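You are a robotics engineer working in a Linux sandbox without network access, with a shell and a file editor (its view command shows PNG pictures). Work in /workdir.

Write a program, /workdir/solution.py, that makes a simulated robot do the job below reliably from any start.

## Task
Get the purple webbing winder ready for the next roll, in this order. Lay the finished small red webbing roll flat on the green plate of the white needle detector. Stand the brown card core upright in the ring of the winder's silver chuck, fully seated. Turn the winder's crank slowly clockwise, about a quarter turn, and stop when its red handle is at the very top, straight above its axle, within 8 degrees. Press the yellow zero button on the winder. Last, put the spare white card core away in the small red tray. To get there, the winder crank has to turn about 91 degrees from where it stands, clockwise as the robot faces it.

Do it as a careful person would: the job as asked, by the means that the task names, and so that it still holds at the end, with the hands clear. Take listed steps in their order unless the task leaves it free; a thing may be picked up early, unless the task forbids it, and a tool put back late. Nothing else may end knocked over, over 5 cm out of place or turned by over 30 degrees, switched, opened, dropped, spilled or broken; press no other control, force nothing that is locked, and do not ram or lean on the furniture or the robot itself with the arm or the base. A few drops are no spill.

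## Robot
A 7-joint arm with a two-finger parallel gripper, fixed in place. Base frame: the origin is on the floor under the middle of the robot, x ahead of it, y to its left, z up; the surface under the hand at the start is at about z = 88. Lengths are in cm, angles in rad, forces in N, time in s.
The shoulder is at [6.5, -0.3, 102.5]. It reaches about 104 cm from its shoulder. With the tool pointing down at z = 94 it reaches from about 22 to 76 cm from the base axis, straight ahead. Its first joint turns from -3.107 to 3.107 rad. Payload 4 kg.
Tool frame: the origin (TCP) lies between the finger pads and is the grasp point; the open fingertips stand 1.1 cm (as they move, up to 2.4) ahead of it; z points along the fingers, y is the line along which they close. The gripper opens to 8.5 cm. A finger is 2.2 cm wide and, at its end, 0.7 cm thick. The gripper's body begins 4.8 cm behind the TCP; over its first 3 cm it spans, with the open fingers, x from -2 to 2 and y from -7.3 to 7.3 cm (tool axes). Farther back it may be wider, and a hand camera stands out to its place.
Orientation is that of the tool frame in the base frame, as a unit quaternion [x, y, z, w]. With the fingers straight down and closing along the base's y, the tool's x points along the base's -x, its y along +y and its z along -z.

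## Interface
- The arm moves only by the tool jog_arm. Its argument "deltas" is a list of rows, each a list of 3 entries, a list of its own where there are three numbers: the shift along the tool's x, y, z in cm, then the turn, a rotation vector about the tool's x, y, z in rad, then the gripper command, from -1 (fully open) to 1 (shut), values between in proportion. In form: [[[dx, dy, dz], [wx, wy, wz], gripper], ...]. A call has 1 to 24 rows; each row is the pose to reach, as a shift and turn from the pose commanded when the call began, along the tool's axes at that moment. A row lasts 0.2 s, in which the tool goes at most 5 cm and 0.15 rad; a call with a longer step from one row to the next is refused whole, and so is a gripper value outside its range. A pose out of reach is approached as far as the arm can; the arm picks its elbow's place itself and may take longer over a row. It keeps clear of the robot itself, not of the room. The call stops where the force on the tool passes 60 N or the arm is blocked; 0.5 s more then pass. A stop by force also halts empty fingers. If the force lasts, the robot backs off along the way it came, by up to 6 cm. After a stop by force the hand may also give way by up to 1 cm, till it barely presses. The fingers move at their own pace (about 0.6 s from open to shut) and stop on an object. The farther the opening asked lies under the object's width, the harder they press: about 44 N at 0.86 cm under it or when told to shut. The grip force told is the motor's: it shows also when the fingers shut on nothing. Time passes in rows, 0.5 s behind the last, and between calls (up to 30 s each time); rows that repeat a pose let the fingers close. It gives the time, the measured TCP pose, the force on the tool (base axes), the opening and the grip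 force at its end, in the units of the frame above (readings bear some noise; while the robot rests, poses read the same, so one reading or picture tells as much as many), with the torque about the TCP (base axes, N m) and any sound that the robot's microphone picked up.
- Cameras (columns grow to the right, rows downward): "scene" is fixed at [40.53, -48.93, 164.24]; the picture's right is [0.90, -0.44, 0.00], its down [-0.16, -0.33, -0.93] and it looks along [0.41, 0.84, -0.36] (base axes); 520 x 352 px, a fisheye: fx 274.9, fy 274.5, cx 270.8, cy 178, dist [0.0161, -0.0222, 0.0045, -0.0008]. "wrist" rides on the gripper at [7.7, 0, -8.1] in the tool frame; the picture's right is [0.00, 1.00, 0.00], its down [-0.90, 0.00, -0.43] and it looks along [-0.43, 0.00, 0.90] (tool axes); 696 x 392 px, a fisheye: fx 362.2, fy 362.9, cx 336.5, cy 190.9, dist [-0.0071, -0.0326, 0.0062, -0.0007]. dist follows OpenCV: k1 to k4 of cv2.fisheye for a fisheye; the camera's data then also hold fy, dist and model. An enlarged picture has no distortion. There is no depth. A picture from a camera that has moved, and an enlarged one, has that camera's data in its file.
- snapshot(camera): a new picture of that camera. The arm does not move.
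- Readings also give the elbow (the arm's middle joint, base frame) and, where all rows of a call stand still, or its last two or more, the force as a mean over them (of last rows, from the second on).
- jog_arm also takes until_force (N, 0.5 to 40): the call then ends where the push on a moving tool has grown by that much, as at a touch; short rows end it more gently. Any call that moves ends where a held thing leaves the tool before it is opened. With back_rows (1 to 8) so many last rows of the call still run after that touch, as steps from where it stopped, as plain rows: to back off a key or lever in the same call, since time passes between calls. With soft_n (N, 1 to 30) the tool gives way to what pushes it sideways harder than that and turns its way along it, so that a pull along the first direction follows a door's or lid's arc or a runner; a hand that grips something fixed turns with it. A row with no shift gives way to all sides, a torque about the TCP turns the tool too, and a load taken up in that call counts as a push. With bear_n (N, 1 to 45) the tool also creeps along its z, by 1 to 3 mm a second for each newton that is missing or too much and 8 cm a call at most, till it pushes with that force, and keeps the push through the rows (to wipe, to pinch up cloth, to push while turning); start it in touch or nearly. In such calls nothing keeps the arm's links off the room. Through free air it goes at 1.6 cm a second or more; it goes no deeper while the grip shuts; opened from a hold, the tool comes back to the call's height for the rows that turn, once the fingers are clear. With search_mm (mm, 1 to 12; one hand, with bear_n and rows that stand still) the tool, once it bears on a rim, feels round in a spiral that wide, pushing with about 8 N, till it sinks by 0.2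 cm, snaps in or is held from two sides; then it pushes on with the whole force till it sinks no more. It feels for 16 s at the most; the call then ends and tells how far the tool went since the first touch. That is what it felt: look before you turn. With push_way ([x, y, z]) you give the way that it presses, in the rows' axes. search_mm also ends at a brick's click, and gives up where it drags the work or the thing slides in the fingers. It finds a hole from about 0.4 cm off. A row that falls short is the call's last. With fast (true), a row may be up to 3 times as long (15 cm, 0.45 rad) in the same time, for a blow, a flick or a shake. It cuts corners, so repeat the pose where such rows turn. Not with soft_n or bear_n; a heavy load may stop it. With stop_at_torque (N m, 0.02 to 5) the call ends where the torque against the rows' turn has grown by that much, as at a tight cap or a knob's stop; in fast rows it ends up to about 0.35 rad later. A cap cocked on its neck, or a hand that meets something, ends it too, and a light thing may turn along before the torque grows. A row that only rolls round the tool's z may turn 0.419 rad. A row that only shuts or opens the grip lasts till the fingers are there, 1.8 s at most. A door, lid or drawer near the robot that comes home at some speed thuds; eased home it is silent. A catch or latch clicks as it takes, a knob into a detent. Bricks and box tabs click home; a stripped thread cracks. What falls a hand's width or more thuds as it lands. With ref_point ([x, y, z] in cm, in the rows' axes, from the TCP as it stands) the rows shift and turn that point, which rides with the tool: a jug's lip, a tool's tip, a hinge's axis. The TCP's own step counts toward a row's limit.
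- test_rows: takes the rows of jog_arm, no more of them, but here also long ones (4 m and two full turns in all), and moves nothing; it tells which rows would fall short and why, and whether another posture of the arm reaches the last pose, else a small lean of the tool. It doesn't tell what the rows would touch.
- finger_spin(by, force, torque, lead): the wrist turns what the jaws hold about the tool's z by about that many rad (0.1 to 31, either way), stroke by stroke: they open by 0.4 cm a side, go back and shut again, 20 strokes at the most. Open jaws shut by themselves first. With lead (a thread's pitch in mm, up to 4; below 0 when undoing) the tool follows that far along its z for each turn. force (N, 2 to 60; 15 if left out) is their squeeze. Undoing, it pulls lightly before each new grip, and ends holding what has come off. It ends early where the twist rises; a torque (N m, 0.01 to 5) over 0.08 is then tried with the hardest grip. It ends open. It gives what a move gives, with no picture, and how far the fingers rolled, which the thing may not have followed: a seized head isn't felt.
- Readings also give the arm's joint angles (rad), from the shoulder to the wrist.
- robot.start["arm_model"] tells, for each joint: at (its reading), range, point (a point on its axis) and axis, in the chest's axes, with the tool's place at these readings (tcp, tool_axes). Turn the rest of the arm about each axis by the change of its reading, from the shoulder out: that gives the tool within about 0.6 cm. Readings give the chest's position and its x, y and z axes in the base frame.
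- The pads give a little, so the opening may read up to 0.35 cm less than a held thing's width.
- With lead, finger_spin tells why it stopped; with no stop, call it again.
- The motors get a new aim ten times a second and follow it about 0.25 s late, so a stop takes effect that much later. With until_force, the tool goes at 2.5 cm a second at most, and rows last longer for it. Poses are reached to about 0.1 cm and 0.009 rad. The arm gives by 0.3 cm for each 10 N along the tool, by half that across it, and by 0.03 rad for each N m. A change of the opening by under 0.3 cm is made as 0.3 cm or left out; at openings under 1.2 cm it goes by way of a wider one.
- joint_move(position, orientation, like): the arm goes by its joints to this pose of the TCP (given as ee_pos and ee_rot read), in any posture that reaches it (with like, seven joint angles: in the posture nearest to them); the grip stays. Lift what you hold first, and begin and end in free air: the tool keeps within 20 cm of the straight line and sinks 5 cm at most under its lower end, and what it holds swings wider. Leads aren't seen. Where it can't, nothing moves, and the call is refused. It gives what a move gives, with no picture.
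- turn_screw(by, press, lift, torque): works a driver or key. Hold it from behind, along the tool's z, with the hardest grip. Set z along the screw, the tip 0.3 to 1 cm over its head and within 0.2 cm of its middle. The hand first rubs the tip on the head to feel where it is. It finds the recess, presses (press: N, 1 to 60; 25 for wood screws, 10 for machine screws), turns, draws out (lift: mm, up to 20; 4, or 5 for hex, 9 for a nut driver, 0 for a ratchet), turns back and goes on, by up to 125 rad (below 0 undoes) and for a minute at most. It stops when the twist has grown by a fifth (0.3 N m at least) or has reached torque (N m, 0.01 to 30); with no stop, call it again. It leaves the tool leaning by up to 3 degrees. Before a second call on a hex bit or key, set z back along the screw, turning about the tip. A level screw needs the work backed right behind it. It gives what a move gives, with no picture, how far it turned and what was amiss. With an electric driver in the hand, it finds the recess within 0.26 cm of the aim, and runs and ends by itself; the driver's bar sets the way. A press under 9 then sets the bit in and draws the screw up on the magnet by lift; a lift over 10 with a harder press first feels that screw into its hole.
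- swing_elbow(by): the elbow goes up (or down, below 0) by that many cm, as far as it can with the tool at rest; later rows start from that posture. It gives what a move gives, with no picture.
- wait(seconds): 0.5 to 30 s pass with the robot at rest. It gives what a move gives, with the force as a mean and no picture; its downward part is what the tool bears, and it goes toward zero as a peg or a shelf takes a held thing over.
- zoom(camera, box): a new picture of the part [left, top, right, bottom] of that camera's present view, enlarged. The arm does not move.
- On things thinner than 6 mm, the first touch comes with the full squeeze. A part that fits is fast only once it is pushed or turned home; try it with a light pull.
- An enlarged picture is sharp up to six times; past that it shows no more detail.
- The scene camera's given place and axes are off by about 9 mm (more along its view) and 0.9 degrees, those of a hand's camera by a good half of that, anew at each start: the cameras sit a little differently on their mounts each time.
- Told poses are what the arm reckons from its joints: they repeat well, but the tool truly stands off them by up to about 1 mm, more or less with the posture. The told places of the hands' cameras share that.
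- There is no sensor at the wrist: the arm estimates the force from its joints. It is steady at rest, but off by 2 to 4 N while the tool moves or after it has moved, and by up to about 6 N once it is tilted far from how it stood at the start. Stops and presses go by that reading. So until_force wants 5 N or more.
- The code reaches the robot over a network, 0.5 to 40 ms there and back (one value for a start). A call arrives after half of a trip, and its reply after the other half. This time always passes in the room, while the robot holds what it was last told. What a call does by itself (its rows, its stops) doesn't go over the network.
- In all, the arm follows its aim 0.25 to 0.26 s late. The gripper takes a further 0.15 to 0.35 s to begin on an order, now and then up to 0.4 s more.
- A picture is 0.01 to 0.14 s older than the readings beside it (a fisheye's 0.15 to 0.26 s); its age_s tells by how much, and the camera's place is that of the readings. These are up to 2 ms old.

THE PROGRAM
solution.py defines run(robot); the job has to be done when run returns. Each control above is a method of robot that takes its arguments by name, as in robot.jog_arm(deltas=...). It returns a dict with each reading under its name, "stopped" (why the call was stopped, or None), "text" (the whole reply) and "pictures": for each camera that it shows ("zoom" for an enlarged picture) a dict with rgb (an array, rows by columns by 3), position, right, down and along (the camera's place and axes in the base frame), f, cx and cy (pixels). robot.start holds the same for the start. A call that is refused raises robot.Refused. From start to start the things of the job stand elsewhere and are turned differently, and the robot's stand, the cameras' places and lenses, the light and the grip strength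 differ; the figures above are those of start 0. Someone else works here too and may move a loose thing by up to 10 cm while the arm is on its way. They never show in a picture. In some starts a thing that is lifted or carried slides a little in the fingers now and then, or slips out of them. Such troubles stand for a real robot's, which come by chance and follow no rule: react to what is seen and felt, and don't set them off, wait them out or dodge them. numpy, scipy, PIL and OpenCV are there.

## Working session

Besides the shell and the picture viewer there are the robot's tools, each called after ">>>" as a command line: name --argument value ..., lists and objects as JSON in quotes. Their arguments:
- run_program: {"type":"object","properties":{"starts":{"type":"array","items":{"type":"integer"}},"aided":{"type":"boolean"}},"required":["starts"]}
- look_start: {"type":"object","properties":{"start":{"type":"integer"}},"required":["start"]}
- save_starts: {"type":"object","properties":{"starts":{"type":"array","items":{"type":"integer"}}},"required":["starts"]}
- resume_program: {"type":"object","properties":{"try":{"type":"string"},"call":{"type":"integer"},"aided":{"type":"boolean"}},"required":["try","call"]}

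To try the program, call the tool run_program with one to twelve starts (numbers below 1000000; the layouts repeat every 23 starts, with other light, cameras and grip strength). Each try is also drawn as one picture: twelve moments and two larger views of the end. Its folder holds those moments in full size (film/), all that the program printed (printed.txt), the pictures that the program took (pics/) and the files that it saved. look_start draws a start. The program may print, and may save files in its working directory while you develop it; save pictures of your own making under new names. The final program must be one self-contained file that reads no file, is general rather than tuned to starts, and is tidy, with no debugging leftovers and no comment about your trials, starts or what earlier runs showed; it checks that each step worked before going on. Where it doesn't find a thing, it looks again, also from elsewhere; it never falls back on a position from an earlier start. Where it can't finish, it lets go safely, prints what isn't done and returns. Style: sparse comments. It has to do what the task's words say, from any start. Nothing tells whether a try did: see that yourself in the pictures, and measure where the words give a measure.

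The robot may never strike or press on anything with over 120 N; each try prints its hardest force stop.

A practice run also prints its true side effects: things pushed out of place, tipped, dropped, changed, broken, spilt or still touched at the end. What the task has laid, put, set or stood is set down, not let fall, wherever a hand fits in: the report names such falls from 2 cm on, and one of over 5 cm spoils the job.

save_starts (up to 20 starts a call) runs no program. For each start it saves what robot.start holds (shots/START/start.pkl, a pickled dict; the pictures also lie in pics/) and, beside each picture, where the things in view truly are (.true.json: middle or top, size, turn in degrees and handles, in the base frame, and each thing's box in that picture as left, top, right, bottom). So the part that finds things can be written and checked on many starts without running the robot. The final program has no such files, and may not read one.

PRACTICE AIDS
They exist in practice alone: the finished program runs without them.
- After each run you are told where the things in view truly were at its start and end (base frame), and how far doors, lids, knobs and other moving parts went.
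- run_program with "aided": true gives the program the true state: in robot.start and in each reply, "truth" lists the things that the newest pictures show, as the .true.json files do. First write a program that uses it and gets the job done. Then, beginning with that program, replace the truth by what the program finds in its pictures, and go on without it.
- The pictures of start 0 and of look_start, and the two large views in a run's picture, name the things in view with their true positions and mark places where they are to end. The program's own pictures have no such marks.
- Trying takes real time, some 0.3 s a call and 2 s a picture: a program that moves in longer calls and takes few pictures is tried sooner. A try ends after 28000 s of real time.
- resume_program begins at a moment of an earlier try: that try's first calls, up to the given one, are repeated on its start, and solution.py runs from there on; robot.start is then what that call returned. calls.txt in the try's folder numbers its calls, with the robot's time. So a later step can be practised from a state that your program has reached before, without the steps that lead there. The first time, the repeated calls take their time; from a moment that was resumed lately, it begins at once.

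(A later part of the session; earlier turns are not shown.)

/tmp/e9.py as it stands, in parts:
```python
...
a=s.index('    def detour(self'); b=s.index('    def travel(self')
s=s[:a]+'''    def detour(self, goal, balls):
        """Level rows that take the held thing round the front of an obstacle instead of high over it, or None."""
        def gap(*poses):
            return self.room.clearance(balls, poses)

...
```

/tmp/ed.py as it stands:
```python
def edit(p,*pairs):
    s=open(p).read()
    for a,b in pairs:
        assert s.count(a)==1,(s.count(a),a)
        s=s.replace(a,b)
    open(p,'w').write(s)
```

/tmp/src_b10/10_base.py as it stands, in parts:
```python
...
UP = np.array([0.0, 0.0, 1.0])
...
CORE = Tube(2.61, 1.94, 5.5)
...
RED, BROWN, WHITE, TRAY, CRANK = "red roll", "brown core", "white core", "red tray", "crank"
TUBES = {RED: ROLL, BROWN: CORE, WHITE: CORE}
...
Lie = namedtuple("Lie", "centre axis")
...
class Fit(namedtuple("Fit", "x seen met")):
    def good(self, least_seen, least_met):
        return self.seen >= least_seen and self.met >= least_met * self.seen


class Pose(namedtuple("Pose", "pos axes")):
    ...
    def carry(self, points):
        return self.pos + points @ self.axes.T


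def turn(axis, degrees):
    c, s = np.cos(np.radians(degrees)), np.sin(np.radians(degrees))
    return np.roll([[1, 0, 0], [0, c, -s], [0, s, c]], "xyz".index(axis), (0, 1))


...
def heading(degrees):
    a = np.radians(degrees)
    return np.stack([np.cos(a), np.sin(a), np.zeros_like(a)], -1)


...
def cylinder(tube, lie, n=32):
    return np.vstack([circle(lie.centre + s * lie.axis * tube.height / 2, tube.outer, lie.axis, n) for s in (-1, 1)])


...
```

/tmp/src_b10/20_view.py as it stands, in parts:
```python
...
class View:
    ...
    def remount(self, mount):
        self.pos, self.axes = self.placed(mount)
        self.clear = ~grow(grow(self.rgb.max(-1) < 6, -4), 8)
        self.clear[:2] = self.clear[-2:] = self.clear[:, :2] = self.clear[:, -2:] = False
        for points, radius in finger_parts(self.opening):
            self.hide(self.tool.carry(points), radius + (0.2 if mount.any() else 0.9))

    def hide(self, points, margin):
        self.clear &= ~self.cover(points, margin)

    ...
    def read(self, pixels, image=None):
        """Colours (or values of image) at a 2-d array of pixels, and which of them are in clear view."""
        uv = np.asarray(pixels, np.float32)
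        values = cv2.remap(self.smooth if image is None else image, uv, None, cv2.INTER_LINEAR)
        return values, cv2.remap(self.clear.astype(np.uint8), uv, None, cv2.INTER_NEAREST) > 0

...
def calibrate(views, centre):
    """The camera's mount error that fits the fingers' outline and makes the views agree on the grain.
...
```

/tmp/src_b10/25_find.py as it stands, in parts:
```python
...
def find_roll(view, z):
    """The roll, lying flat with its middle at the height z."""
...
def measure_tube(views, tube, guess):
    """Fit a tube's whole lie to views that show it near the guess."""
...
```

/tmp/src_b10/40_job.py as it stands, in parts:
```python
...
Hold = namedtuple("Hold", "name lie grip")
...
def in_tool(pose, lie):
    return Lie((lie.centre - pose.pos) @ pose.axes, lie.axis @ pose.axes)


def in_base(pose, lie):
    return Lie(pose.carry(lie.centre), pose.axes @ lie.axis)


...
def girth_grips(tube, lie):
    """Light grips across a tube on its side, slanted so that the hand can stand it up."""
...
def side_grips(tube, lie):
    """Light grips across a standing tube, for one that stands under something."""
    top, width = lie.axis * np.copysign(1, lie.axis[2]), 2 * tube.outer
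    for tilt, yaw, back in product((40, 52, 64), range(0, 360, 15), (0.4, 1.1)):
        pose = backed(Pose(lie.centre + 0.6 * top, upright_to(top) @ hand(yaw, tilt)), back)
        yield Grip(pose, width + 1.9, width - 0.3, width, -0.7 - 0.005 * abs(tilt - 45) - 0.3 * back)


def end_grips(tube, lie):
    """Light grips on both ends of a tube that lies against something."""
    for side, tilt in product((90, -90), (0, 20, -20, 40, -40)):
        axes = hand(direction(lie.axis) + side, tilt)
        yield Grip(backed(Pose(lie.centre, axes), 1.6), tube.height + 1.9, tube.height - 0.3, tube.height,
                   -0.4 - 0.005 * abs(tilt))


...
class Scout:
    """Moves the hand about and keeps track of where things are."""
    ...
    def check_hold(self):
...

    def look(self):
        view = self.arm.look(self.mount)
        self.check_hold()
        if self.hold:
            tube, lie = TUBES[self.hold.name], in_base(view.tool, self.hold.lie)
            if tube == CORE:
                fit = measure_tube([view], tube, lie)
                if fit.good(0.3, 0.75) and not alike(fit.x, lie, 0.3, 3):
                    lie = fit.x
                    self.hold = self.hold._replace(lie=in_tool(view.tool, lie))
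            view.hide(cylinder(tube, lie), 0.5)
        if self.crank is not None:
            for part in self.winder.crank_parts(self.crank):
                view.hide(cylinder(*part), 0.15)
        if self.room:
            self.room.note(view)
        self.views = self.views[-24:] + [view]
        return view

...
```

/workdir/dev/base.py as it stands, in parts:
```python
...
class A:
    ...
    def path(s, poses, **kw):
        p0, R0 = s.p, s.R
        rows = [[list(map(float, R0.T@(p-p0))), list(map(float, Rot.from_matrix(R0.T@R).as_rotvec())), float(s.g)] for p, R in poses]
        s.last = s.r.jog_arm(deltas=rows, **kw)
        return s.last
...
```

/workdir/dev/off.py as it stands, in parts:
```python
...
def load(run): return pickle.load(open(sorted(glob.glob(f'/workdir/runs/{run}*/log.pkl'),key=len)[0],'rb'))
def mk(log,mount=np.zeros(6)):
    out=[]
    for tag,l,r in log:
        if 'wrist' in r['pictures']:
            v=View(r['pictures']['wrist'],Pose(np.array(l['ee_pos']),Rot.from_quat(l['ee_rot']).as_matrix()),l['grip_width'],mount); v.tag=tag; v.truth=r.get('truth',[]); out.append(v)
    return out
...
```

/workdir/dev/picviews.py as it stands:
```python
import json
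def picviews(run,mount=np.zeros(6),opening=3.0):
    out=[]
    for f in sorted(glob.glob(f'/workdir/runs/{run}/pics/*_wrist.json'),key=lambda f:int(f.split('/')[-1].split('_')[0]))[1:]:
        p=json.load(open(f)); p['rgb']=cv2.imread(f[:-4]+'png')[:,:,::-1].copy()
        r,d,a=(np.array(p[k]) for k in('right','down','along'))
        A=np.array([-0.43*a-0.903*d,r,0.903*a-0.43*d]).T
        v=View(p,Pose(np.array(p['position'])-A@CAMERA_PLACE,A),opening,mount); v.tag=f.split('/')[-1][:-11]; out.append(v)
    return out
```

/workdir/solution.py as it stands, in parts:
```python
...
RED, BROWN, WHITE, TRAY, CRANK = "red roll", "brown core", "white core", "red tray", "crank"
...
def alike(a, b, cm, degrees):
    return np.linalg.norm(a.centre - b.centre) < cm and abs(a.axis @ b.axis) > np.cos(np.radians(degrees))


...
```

```bash
cd /workdir && cat > /tmp/ih.py <<'E'
import sys,pickle; sys.path.insert(0,'/workdir')
from solution import *
np.set_printoptions(precision=2,suppress=True)
res=pickle.load(open('/tmp/inhand.pkl','rb'))
R=lambda f:f.met/max(f.seen,.01)
best=[];false=[];n=0;tot=0
for run,tag,side,mount,fs in res:
    b=max(fs.values(),key=R); best.append(R(b))
    tilt=np.degrees(np.arctan2(b.x.axis[0],-b.x.axis[2])); lean=np.degrees(np.arcsin(b.x.axis[1]))
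    near=min(fs,key=lambda t:abs(t-tilt))
    for t,f in fs.items():
        if not alike(f.x,b.x,.3,3): false.append((round(R(f),2),round(R(b),2),run[-6:],tag,t,round(tilt),round(float(np.linalg.norm(f.x.centre-b.x.centre)),2)))
    if abs(near-tilt)>4 or abs(lean)>4 or R(b)<.85: print(run,tag,'tilt %.0f lean %.0f'%(tilt,lean),b.x.centre,'r %.2f'%R(b),'seen %.2f'%b.seen,{t:round(R(f),2) for t,f in fs.items()})
print('best pct',np.percentile(best,[1,5,10,25,50,90]))
false.sort(reverse=True); print(len(false),'false minima; >=.75:',sum(f[0]>=.75 for f in false))
for f in false[:16]: print(*f)
E
python /tmp/ih.py 2>&1 | sed 's/np.float64//g' | cut -c1-170 | head -70
```

```text
030_start2001 088 tilt 9 lean 10 [ 0.25 -2.03  1.35] r 0.73 seen 0.42 {0: (0.73), 12: (0.66), 24: (0.53)}
030_start2001 163 tilt 20 lean 3 [ 2.   -1.23 -2.37] r 0.78 seen 0.36 {0: (0.78), 12: (0.54), 24: (0.37)}
030_start2002 085 tilt 3 lean 19 [ 2.43 -1.33 -1.83] r 0.73 seen 0.40 {0: (0.73), 12: (0.46), 24: (0.39)}
030_start2002 098 tilt 9 lean -8 [0.09 1.98 1.93] r 0.73 seen 0.37 {0: (0.6), 12: (0.73), 24: (0.45)}
030_start2002 101 tilt 12 lean -17 [-0.01  2.37  1.87] r 0.74 seen 0.37 {0: (0.59), 12: (0.74), 24: (0.31)}
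030_start2003 078 tilt 20 lean 2 [0.25 1.77 1.55] r 0.72 seen 0.45 {0: (0.62), 12: (0.52), 24: (0.72)}
030_start2003 098 tilt 12 lean -10 [ 1.52  1.02 -0.43] r 0.71 seen 0.33 {0: (0.71), 12: (0.63), 24: (0.46)}
030_start2004 100 tilt 15 lean -12 [0.39 1.84 1.38] r 0.72 seen 0.38 {0: (0.47), 12: (0.72), 24: (0.32)}
030_start2006 105 tilt 9 lean -11 [0.4  1.81 1.36] r 0.73 seen 0.35 {0: (0.58), 12: (0.73), 24: (0.67)}
030_start2006 119 tilt 20 lean 0 [0.05 1.22 0.87] r 0.77 seen 0.31 {0: (0.59), 12: (0.67), 24: (0.77)}
030_start2007 097 tilt 12 lean -16 [1.15 1.61 0.09] r 0.75 seen 0.33 {0: (0.53), 12: (0.75), 24: (0.75)}
030_start2008 124 tilt 19 lean 5 [ 0.24 -1.43  0.91] r 0.72 seen 0.31 {0: (0.53), 12: (0.71), 24: (0.72)}
030_start2008 182 tilt 10 lean -1 [-0.38  2.62  2.42] r 0.71 seen 0.47 {0: (0.67), 12: (0.71), 24: (0.58)}
030_start2010 063 tilt 17 lean 2 [-0.59 -2.03  2.71] r 0.92 seen 0.42 {0: (0.65), 12: (0.92), 24: (0.9)}
030_start2010 066 tilt 20 lean -2 [-0.67 -1.86  2.54] r 0.97 seen 0.40 {0: (0.51), 12: (0.95), 24: (0.97)}
030_start2010 085 tilt 13 lean 4 [ 0.34 -1.93  1.55] r 0.70 seen 0.41 {0: (0.6), 12: (0.7), 24: (0.48)}
030_start2010 129 tilt 19 lean -3 [-0.22 -1.34  1.17] r 0.76 seen 0.33 {0: (0.56), 12: (0.47), 24: (0.76)}
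030_start2011 152 tilt 2 lean -17 [0.44 1.05 1.29] r 0.72 seen 0.33 {0: (0.72), 12: (0.46), 24: (0.31)}
030_start2012 047 tilt 9 lean 5 [ 0.49 -1.95  0.96] r 0.78 seen 0.37 {0: (0.58), 12: (0.78), 24: (0.67)}
030_start2012 068 tilt 10 lean -6 [0.57 2.07 0.94] r 0.75 seen 0.39 {0: (0.6), 12: (0.75), 24: (0.46)}
030_start2012 103 tilt 17 lean 10 [ 3.85 -0.49 -5.73] r 0.83 seen 0.65 {0: (0.83), 12: (0.38), 24: (0.54)}
031_start2013 043 tilt 5 lean -9 [ 1.73  1.55 -0.34] r 0.77 seen 0.39 {0: (0.77), 12: (0.49), 24: (0.61)}
031_start2013 098 tilt 18 lean 3 [ 0.6  -1.52  0.33] r 0.71 seen 0.37 {0: (0.42), 12: (0.71), 24: (0.41)}
031_start2015 045 tilt 21 lean -6 [0.21 2.05 0.68] r 0.70 seen 0.37 {0: (0.44), 12: (0.7), 24: (0.6)}
031_start2015 096 tilt 10 lean -10 [0.08 2.08 2.07] r 0.73 seen 0.39 {0: (0.59), 12: (0.73), 24: (0.55)}
031_start2015 100 tilt 13 lean -19 [0.44 2.26 1.27] r 0.75 seen 0.39 {0: (0.63), 12: (0.75), 24: (0.34)}
031_start2016 108 tilt 26 lean -0 [-0.32 -1.37  0.96] r 0.71 seen 0.32 {0: (0.54), 12: (0.58), 24: (0.71)}
031_start2018 071 tilt 12 lean -15 [ 1.45  2.01 -0.26] r 0.77 seen 0.36 {0: (0.68), 12: (0.77), 24: (0.64)}
031_start2018 075 tilt 12 lean 2 [ 1.75 -1.25 -0.63] r 0.72 seen 0.34 {0: (0.72), 12: (0.65), 24: (0.68)}
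031_start2018 147 tilt 10 lean -10 [0.08 2.08 2.09] r 0.72 seen 0.41 {0: (0.59), 12: (0.72), 24: (0.67)}
031_start2018 151 tilt 14 lean -15 [0.7  1.89 0.82] r 0.75 seen 0.37 {0: (0.75), 12: (0.74), 24: (0.49)}
031_start2019 098 tilt 18 lean 4 [ 0.23 -1.57  1.31] r 0.74 seen 0.40 {0: (0.47), 12: (0.71), 24: (0.74)}
031_start2019 112 tilt 19 lean 8 [ 0.53 -1.55  0.83] r 0.74 seen 0.35 {0: (0.49), 12: (0.74), 24: (0.69)}
031_start2021 102 tilt 15 lean -6 [0.47 1.42 1.02] r 0.72 seen 0.37 {0: (0.61), 12: (0.72), 24: (0.42)}
031_start2021 111 tilt 18 lean -3 [0.46 1.87 0.28] r 0.73 seen 0.38 {0: (0.64), 12: (0.45), 24: (0.73)}
031_start2022 075 tilt 12 lean -9 [0.34 1.9  1.48] r 0.72 seen 0.38 {0: (0.5), 12: (0.72), 24: (0.39)}
031_start2022 125 tilt 18 lean 3 [ 0.21 -1.49  1.18] r 0.78 seen 0.35 {0: (0.69), 12: (0.78), 24: (0.66)}
031_start2023 154 tilt 10 lean 14 [ 1.42 -1.01 -0.58] r 0.73 seen 0.34 {0: (0.73), 12: (0.41), 24: (0.44)}
031_start2024 063 tilt 29 lean 2 [-0.91  1.99  2.55] r 0.97 seen 0.41 {0: (0.69), 12: (0.79), 24: (0.97)}
031_start2024 066 tilt 26 lean 3 [-0.57  1.79  2.25] r 0.81 seen 0.41 {0: (0.54), 12: (0.64), 24: (0.81)}
031_start2024 098 tilt 11 lean -1 [0.92 1.13 0.53] r 0.74 seen 0.34 {0: (0.38), 12: (0.74), 24: (0.39)}
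031_start2024 102 tilt 14 lean -7 [0.   1.85 1.33] r 0.73 seen 0.33 {0: (0.57), 12: (0.73), 24: (0.38)}
031_start2024 152 tilt 23 lean -1 [-0.29 -1.78  1.65] r 0.70 seen 0.38 {0: (0.58), 12: (0.62), 24: (0.7)}
032_start106884 098 tilt 19 lean 1 [ 0.41 -1.2   0.73] r 0.73 seen 0.32 {0: (0.42), 12: (0.73), 24: (0.54)}
032_start106884 101 tilt 14 lean -11 [0.12 2.06 1.61] r 0.71 seen 0.36 {0: (0.67), 12: (0.71), 24: (0.31)}
032_start31517 046 tilt 17 lean -8 [ 1.47  1.32 -0.48] r 0.71 seen 0.35 {0: (0.55), 12: (0.71), 24: (0.39)}
032_start31517 055 tilt 19 lean -6 [0.38 1.87 1.19] r 0.73 seen 0.40 {0: (0.52), 12: (0.61), 24: (0.73)}
032_start31517 096 tilt 19 lean 8 [ 1.02 -1.46  0.17] r 0.76 seen 0.35 {0: (0.73), 12: (0.76), 24: (0.45)}
032_start31517 100 tilt 10 lean -1 [0.02 2.3  2.35] r 0.70 seen 0.46 {0: (0.55), 12: (0.7), 24: (0.49)}
032_start31517 133 tilt 13 lean 10 [ 0.82 -1.15  1.15] r 0.75 seen 0.42 {0: (0.45), 12: (0.75), 24: (0.57)}
032_start328906 078 tilt -1 lean -11 [0.61 2.42 1.28] r 0.71 seen 0.42 {0: (0.71), 12: (0.66), 24: (0.53)}
032_start328906 081 tilt 11 lean -12 [ 0.91  2.06 -0.16] r 0.71 seen 0.31 {0: (0.71), 12: (0.51), 24: (0.57)}
032_start328906 109 tilt 9 lean 14 [ 0.44 -1.4   1.61] r 0.74 seen 0.34 {0: (0.74), 12: (0.67), 24: (0.5)}
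032_start328906 138 tilt 17 lean 12 [ 1.94 -0.67 -1.64] r 0.70 seen 0.34 {0: (0.7), 12: (0.36), 24: (0.42)}
032_start48202 101 tilt 21 lean -1 [ 1.39 -0.68 -0.4 ] r 0.72 seen 0.35 {0: (0.72), 12: (0.49), 24: (0.52)}
032_start48202 104 tilt 21 lean -20 [0.61 2.05 0.56] r 0.71 seen 0.36 {0: (0.62), 12: (0.71), 24: (0.68)}
032_start540138 103 tilt 15 lean -14 [-0.06  2.25  1.56] r 0.72 seen 0.34 {0: (0.61), 12: (0.72), 24: (0.37)}
032_start540138 152 tilt 14 lean -0 [ 2.05 -1.15 -1.98] r 0.71 seen 0.39 {0: (0.65), 12: (0.71), 24: (0.57)}
032_start57731 071 tilt 23 lean -2 [-0.36 -1.99  1.87] r 0.76 seen 0.42 {0: (0.48), 12: (0.72), 24: (0.76)}
032_start57731 094 tilt 17 lean -2 [ 0.4  -1.14  1.04] r 0.73 seen 0.35 {0: (0.55), 12: (0.73), 24: (0.65)}
032_start57731 098 tilt 15 lean -10 [0.81 1.46 0.58] r 0.75 seen 0.37 {0: (0.75), 12: (0.73), 24: (0.39)}
032_start60418 089 tilt 25 lean -2 [-0.38  2.    1.74] r 0.71 seen 0.38 {0: (0.56), 12: (0.53), 24: (0.71)}
032_start60418 187 tilt 15 lean 16 [ 1.06 -1.38  0.15] r 0.71 seen 0.31 {0: (0.48), 12: (0.52), 24: (0.71)}
032_start60418 842 tilt 25 lean -8 [0.71 1.62 0.13] r 0.73 seen 0.34 {0: (0.56), 12: (0.65), 24: (0.73)}
032_start60418 1065 tilt 11 lean 7 [ 0.17 -2.24  1.46] r 0.71 seen 0.39 {0: (0.54), 12: (0.71), 24: (0.38)}
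032_start60418 1078 tilt 21 lean 3 [ 1.22  0.96 -0.41] r 0.72 seen 0.35 {0: (0.54), 12: (0.72), 24: (0.58)}
032_start60418 1351 tilt 20 lean -1 [0.72 1.41 0.52] r 0.70 seen 0.39 {0: (0.58), 12: (0.7), 24: (0.63)}
032_start73359 106 tilt 21 lean 18 [ 3.22 -0.78 -4.14] r 0.86 seen 0.31 {0: (0.86), 12: (0.79), 24: (0.42)}
032_start84067 047 tilt 9 lean 11 [ 0.42 -2.25  1.07] r 0.72 seen 0.37 {0: (0.57), 12: (0.72), 24: (0.71)}
032_start84067 186 tilt 8 lean -8 [ 1.91  1.38 -1.11] r 0.72 seen 0.38 {0: (0.72), 12: (0.51), 24: (0.32)}
```

```bash
cd /workdir && sed -i 's/^    b=max(fs.values(),key=R); best.append(R(b))/    b=max(fs.values(),key=R)\n    if R(b)<.8 or b.x.centre[2]<1.9: continue\n    best.append(R(b))/' /tmp/ih.py && sed -i 's/\[:16\]/[:12]/' /tmp/ih.py && python /tmp/ih.py 2>&1 | sed 's/np.float64//g' | cut -c1-150 | tail -34
```

```text
030_start2010 063 tilt 17 lean 2 [-0.59 -2.03  2.71] r 0.92 seen 0.42 {0: (0.65), 12: (0.92), 24: (0.9)}
030_start2010 066 tilt 20 lean -2 [-0.67 -1.86  2.54] r 0.97 seen 0.40 {0: (0.51), 12: (0.95), 24: (0.97)}
031_start2024 063 tilt 29 lean 2 [-0.91  1.99  2.55] r 0.97 seen 0.41 {0: (0.69), 12: (0.79), 24: (0.97)}
031_start2024 066 tilt 26 lean 3 [-0.57  1.79  2.25] r 0.81 seen 0.41 {0: (0.54), 12: (0.64), 24: (0.81)}
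040_start700106 063 tilt 17 lean 2 [-0.54 -1.98  2.74] r 0.98 seen 0.40 {0: (0.73), 12: (0.98), 24: (0.97)}
040_start700112 155 tilt 8 lean 1 [-0.25 -2.1   2.48] r 0.97 seen 0.45 {0: (0.97), 12: (0.97), 24: (0.97)}
040_start700112 158 tilt 8 lean 1 [-0.25 -2.09  2.48] r 0.97 seen 0.45 {0: (0.97), 12: (0.97), 24: (0.97)}
best pct [0.86 0.9  0.91 0.93 0.96 1.  ]
77 false minima; >=.75: 20
0.91 1.0 700106 066 12 26 0.93
0.9 0.97 700120 078 0 8 0.53
0.88 0.99 700111 064 24 1 1.32
0.88 0.97 328906 062 24 1 1.1
0.87 0.99 rt2015 063 24 1 1.01
0.86 1.0 rt2021 066 0 12 0.82
0.86 1.0 rt2021 063 0 12 0.9
0.85 0.98 700117 064 0 11 0.75
0.84 1.0 rt2011 068 0 12 0.76
0.84 0.94 700118 070 24 0 1.01
0.79 0.97 rt2024 063 12 29 0.67
0.78 1.0 rt2011 065 0 12 1.05
```

```bash
cd /workdir && python - <<'E'
exec(open('/tmp/ed.py').read())
edit('/workdir/src/40_job.py',
('''    def look(self):
        view = self.arm.look(self.mount)
        self.check_hold()
        if self.hold:
            tube, lie = TUBES[self.hold.name], in_base(view.tool, self.hold.lie)
            if tube == CORE:
                fit = measure_tube([view], tube, lie)
                if fit.good(0.3, 0.75) and not alike(fit.x, lie, 0.3, 3):
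                    lie = fit.x
                    self.hold = self.hold._replace(lie=in_tool(view.tool, lie))
            view.hide(cylinder(tube, lie), 0.5)
''','''    def measure_held_core(self, view):
        """It may have slid or swivelled between the pads."""
        held, pads = self.hold.lie, np.array([0, 0, 1.0])
        swivels = [Pose(view.tool.carry(pads), view.tool.axes @ turn("y", by)) for by in (0, 12, -12)]
        fits = [measure_tube([view], CORE, in_base(pose, Lie(held.centre - pads, held.axis))) for pose in swivels]
        fit = max((fit for fit in fits if fit.good(0.3, 0.8)), key=lambda fit: fit.met / fit.seen, default=None)
        if fit and not alike(in_tool(view.tool, fit.x), held, 0.3, 3):
            self.hold = self.hold._replace(lie=in_tool(view.tool, fit.x))

    def look(self):
        view = self.arm.look(self.mount)
        self.check_hold()
        if self.hold:
            if self.hold.name != RED:
                self.measure_held_core(view)
            view.hide(cylinder(TUBES[self.hold.name], in_base(view.tool, self.hold.lie)), 0.5)
'''))
E
cat dev/rec.py | cut -c1-200; cat dev/off.py | cut -c1-200 | head -30
```

```text
import pickle as _pk
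class Rec:
    """dev: records snapshots with the last reading"""
    def __init__(s, robot):
        s._r=robot; s.start=robot.start; s.Refused=robot.Refused; s.log=[]; s.last=robot.start; s.tag=''
    def __getattr__(s, name):
        f=getattr(s._r,name)
        def g(**k):
            r=f(**k)
            if name in('snapshot','zoom'): s.log.append((s.tag,s.last,r))
            elif 'ee_pos' in r:
                s.last=r
                extra=[x for x in r['text'].split('\n') if x.split(':')[0] not in ('time_s','ee_pos','ee_rot','wrist_force','torque','grip_width','gripper_force','joint angles','elbow','chest position
                s.trace.append((name,len(k.get('deltas',[])),{a:b for a,b in k.items() if a!='deltas'},r['time_s'],r['ee_pos'],r['wrist_force'],r['grip_width'],r['joint angles'],extra,len(s.log),[(t['
                s.states.append((r['time_s'],r['ee_pos'],r['ee_rot'],r['grip_width'],r.get('truth',[])))
            return r
        return g
    trace=[]; states=[]
    def save(s):
        _pk.dump(s.log,open('log.pkl','wb'))
        _pk.dump(s.states,open('states.pkl','wb'))
        open('trace.txt','w').write('\n'.join(' '.join(map(str,t)) for t in s.trace))
def T(r,name): return [t for t in r.get('truth',[]) if t['name']==name]
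import sys,glob,pickle,os
src=''.join(open(f).read() for f in sorted(glob.glob('/workdir/src/*.py')))
exec(compile(src,'sol','exec'))
def load(run): return pickle.load(open(sorted(glob.glob(f'/workdir/runs/{run}*/log.pkl'),key=len)[0],'rb'))
def mk(log,mount=np.zeros(6)):
    out=[]
    for tag,l,r in log:
        if 'wrist' in r['pictures']:
            v=View(r['pictures']['wrist'],Pose(np.array(l['ee_pos']),Rot.from_quat(l['ee_rot']).as_matrix()),l['grip_width'],mount); v.tag=tag; v.truth=r.get('truth',[]); out.append(v)
    return out
def tr(vs,name):
    d={}
    for v in vs:
        for t in v.truth:
            if t['name']==name: d[tuple(t.get('centre',t.get('top')))]=t
    return list(d.values())
def grid(ims,c):
    h=max(i.shape[0] for i in ims); w=max(i.shape[1] for i in ims)
    r=(len(ims)+c-1)//c
    G=np.zeros((r*h,c*w,3),np.uint8)
    for k,i in enumerate(ims): G[k//c*h:k//c*h+i.shape[0],k%c*w:k%c*w+i.shape[1]]=i
    return G
np.set_printoptions(precision=2,suppress=True,linewidth=170)

def calibrated(run):
    f=f'/tmp/cal_{run}.pkl'
    V=mk(load(run))
    if not os.path.exists(f):
        c=find_roll(V[0],101.85).centre; pickle.dump(calibrate(V[:4],c+[-15,3,0]),open(f,'wb'))
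    m,ok=pickle.load(open(f,'rb'))
```

```bash
cd /workdir && cat > dev/t_inhand2.py <<'E'
exec(open('/workdir/dev/off.py').read())
from multiprocessing import Pool
import time
R=lambda f:f.met/max(f.seen,.01)
plans={}
up,flat=Lie(np.zeros(3),UP),Lie(np.zeros(3),heading(0.))
for g,l in [(g,up) for g in side_grips(CORE,up)]+[(g,flat) for g in chain(girth_grips(CORE,flat),end_grips(CORE,flat))]:
    h=in_tool(g.pose,l); plans[tuple(np.round(np.r_[h],1))]=h
def one(run):
    log=[x for x in load(run) if 'wrist' in x[2]['pictures']]
    idx=[i for i,x in enumerate(log) if x[1]['gripper_force']>2 and 4.7<x[1]['grip_width']<6]
    if not idx: return []
    V=mk(log); c=find_roll(V[0],101.85)
    if c is None: return []
    m,ok=calibrate(V[:4],c.centre+[-15,3,0]); out=[]
    for i in idx[:3]:
        v=V[i]; v.remount(m)
        fs=[(measure_tube([v],CORE,in_base(v.tool,h)),h) for h in plans.values()]
        good=[(f,h) for f,h in fs if f.seen>=.3]
        if not good: out.append(f'{run} {i} unseen'); continue
        b=max(good,key=lambda x:R(x[0]))[0]; bl=in_tool(v.tool,b.x)
        h=min(plans.values(),key=lambda h:np.linalg.norm(h.centre-bl.centre)+3*np.linalg.norm(np.cross(h.axis,bl.axis)))
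        s=Scout.__new__(Scout); s.hold=Hold(WHITE,h,None); t=time.time(); s.measure_held_core(v); t=time.time()-t
        one=measure_tube([v],CORE,in_base(v.tool,h)); n=s.hold.lie
        d=lambda a,b:'%.2f/%2.0f'%(np.linalg.norm(a.centre-b.centre),np.degrees(np.arccos(min(1,abs(a.axis@b.axis)))))
        out.append(f'{run[-12:]} {i} best {R(b):.2f} seen {b.seen:.2f} plan-best {d(h,bl)} single {R(one):.2f} {d(in_tool(v.tool,one.x),bl)} new {d(n,bl)} {t:.2f}s')
    return out
runs=[d.split('/')[-2] for d in sorted(glob.glob('/workdir/runs/0[123]*/log.pkl')) if d.split('/')[-2][:3]>='014']
with Pool(2) as p:
    for o in p.imap(one,runs):
        for x in o: print(x)
E
time OMP_NUM_THREADS=1 timeout 560 python dev/t_inhand2.py 2>&1 | tail -45
```

```text
016_start47 35 best 0.88 seen 0.62 plan-best 0.20/ 3 single 0.88 0.00/ 0 new 0.20/ 3 0.19s
016_start49 36 best 0.82 seen 0.67 plan-best 0.48/ 1 single 0.72 0.03/ 1 new 0.41/ 7 0.20s
016_start49 37 best 0.81 seen 0.67 plan-best 0.50/ 1 single 0.81 0.00/ 0 new 0.00/ 0 0.21s
017_start52 18 best 1.00 seen 0.67 plan-best 0.31/ 2 single 0.98 0.00/ 0 new 0.00/ 0 0.20s
017_start52 19 best 0.91 seen 0.31 plan-best 1.43/ 1 single 0.82 0.08/ 1 new 0.02/ 0 0.15s
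017_start52 20 best 0.92 seen 0.68 plan-best 0.33/ 7 single 0.92 0.00/ 0 new 0.00/ 0 0.17s
017_start53 24 best 1.00 seen 0.31 plan-best 1.75/ 2 single 1.00 0.25/ 2 new 0.25/ 2 0.18s
018_start56 18 best 0.91 seen 0.67 plan-best 0.42/ 4 single 0.91 0.01/ 0 new 0.01/ 0 0.16s
018_start56 19 best 0.94 seen 0.68 plan-best 0.44/ 4 single 0.93 0.01/ 0 new 0.01/ 0 0.45s
018_start56 26 best 1.00 seen 0.37 plan-best 1.42/ 3 single 1.00 0.02/ 0 new 0.02/ 0 0.18s
018_start57 51 best 0.96 seen 0.71 plan-best 0.27/ 2 single 0.96 0.00/ 0 new 0.27/ 2 0.19s
018_start58 38 best 1.00 seen 0.60 plan-best 0.17/ 1 single 1.00 0.03/ 1 new 0.17/ 1 0.16s
018_start58 39 best 0.98 seen 0.62 plan-best 0.20/ 2 single 0.95 0.10/ 2 new 0.20/ 2 0.20s
018_start58 40 best 1.00 seen 0.60 plan-best 0.10/ 1 single 1.00 0.01/ 0 new 0.10/ 1 0.18s
018_start59 22 best 0.91 seen 0.60 plan-best 0.52/13 single 0.88 0.11/ 3 new 0.03/ 1 0.17s
018_start59 23 best 0.96 seen 0.58 plan-best 0.45/ 2 single 0.94 0.22/ 5 new 0.15/ 4 0.17s
018_start59 24 best 1.00 seen 0.60 plan-best 0.34/ 3 single 0.95 0.23/ 5 new 0.04/ 1 0.18s
6_start60418 12 best 0.75 seen 0.75 plan-best 0.59/ 1 single 0.73 0.00/ 0 new 0.59/ 1 0.19s
39_start4017 44 best 0.96 seen 0.62 plan-best 0.37/ 2 single 0.91 0.16/ 3 new 0.16/ 3 0.17s
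39_start4017 45 best 0.98 seen 0.62 plan-best 0.33/ 2 single 0.96 0.01/ 0 new 0.01/ 0 0.18s
39_start4017 46 best 0.95 seen 0.61 plan-best 0.26/ 5 single 0.93 0.01/ 0 new 0.00/ 0 0.17s
real	0m59.086s
user	1m36.116s
sys	0m3.980s
```

```bash
cd /workdir && cat src/*.py > solution.py && awk 'length>120' solution.py | wc -l && cat >> /tmp/c120.py <<'E'
    for v in vs:
        if v.tag in('064','071','075','078'):
            for m,h in plans.items():
                s=Scout.__new__(Scout); s.hold=Hold(BROWN,h,None); s.measure_held_core(v); print('new',v.tag,m,*s.hold.lie)
E
OMP_NUM_THREADS=1 python /tmp/c120.py | grep ^new; diff <(cat /tmp/src_b10/*.py) solution.py | grep -c '^[<>]'
```

```text
0
new 064 -0.0 [-0.53  2.05  2.57] [ 0.2   0.02 -0.98]
new 064 -0.12 [-0.53  2.05  2.56] [ 0.2   0.02 -0.98]
new 064 -0.24 [-0.53  2.05  2.56] [ 0.2   0.02 -0.98]
new 071 -0.0 [-0.6   2.19  2.74] [ 0.19 -0.02 -0.98]
new 071 -0.12 [-0.59  2.18  2.72] [ 0.19 -0.02 -0.98]
new 071 -0.24 [-0.59  2.19  2.72] [ 0.19 -0.02 -0.98]
new 075 -0.0 [-0.54  2.15  2.65] [ 0.19 -0.01 -0.98]
new 075 -0.12 [-0.55  2.15  2.65] [ 0.19 -0.01 -0.98]
new 075 -0.24 [-0.55  2.15  2.65] [ 0.19 -0.01 -0.98]
new 078 -0.0 [-0.51  2.19  2.8 ] [ 0.14 -0.01 -0.99]
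new 078 -0.12 [-0.49  2.18  2.77] [ 0.14 -0.01 -0.99]
new 078 -0.24 [-0.49  2.19  2.77] [ 0.14 -0.01 -0.99]
19
```

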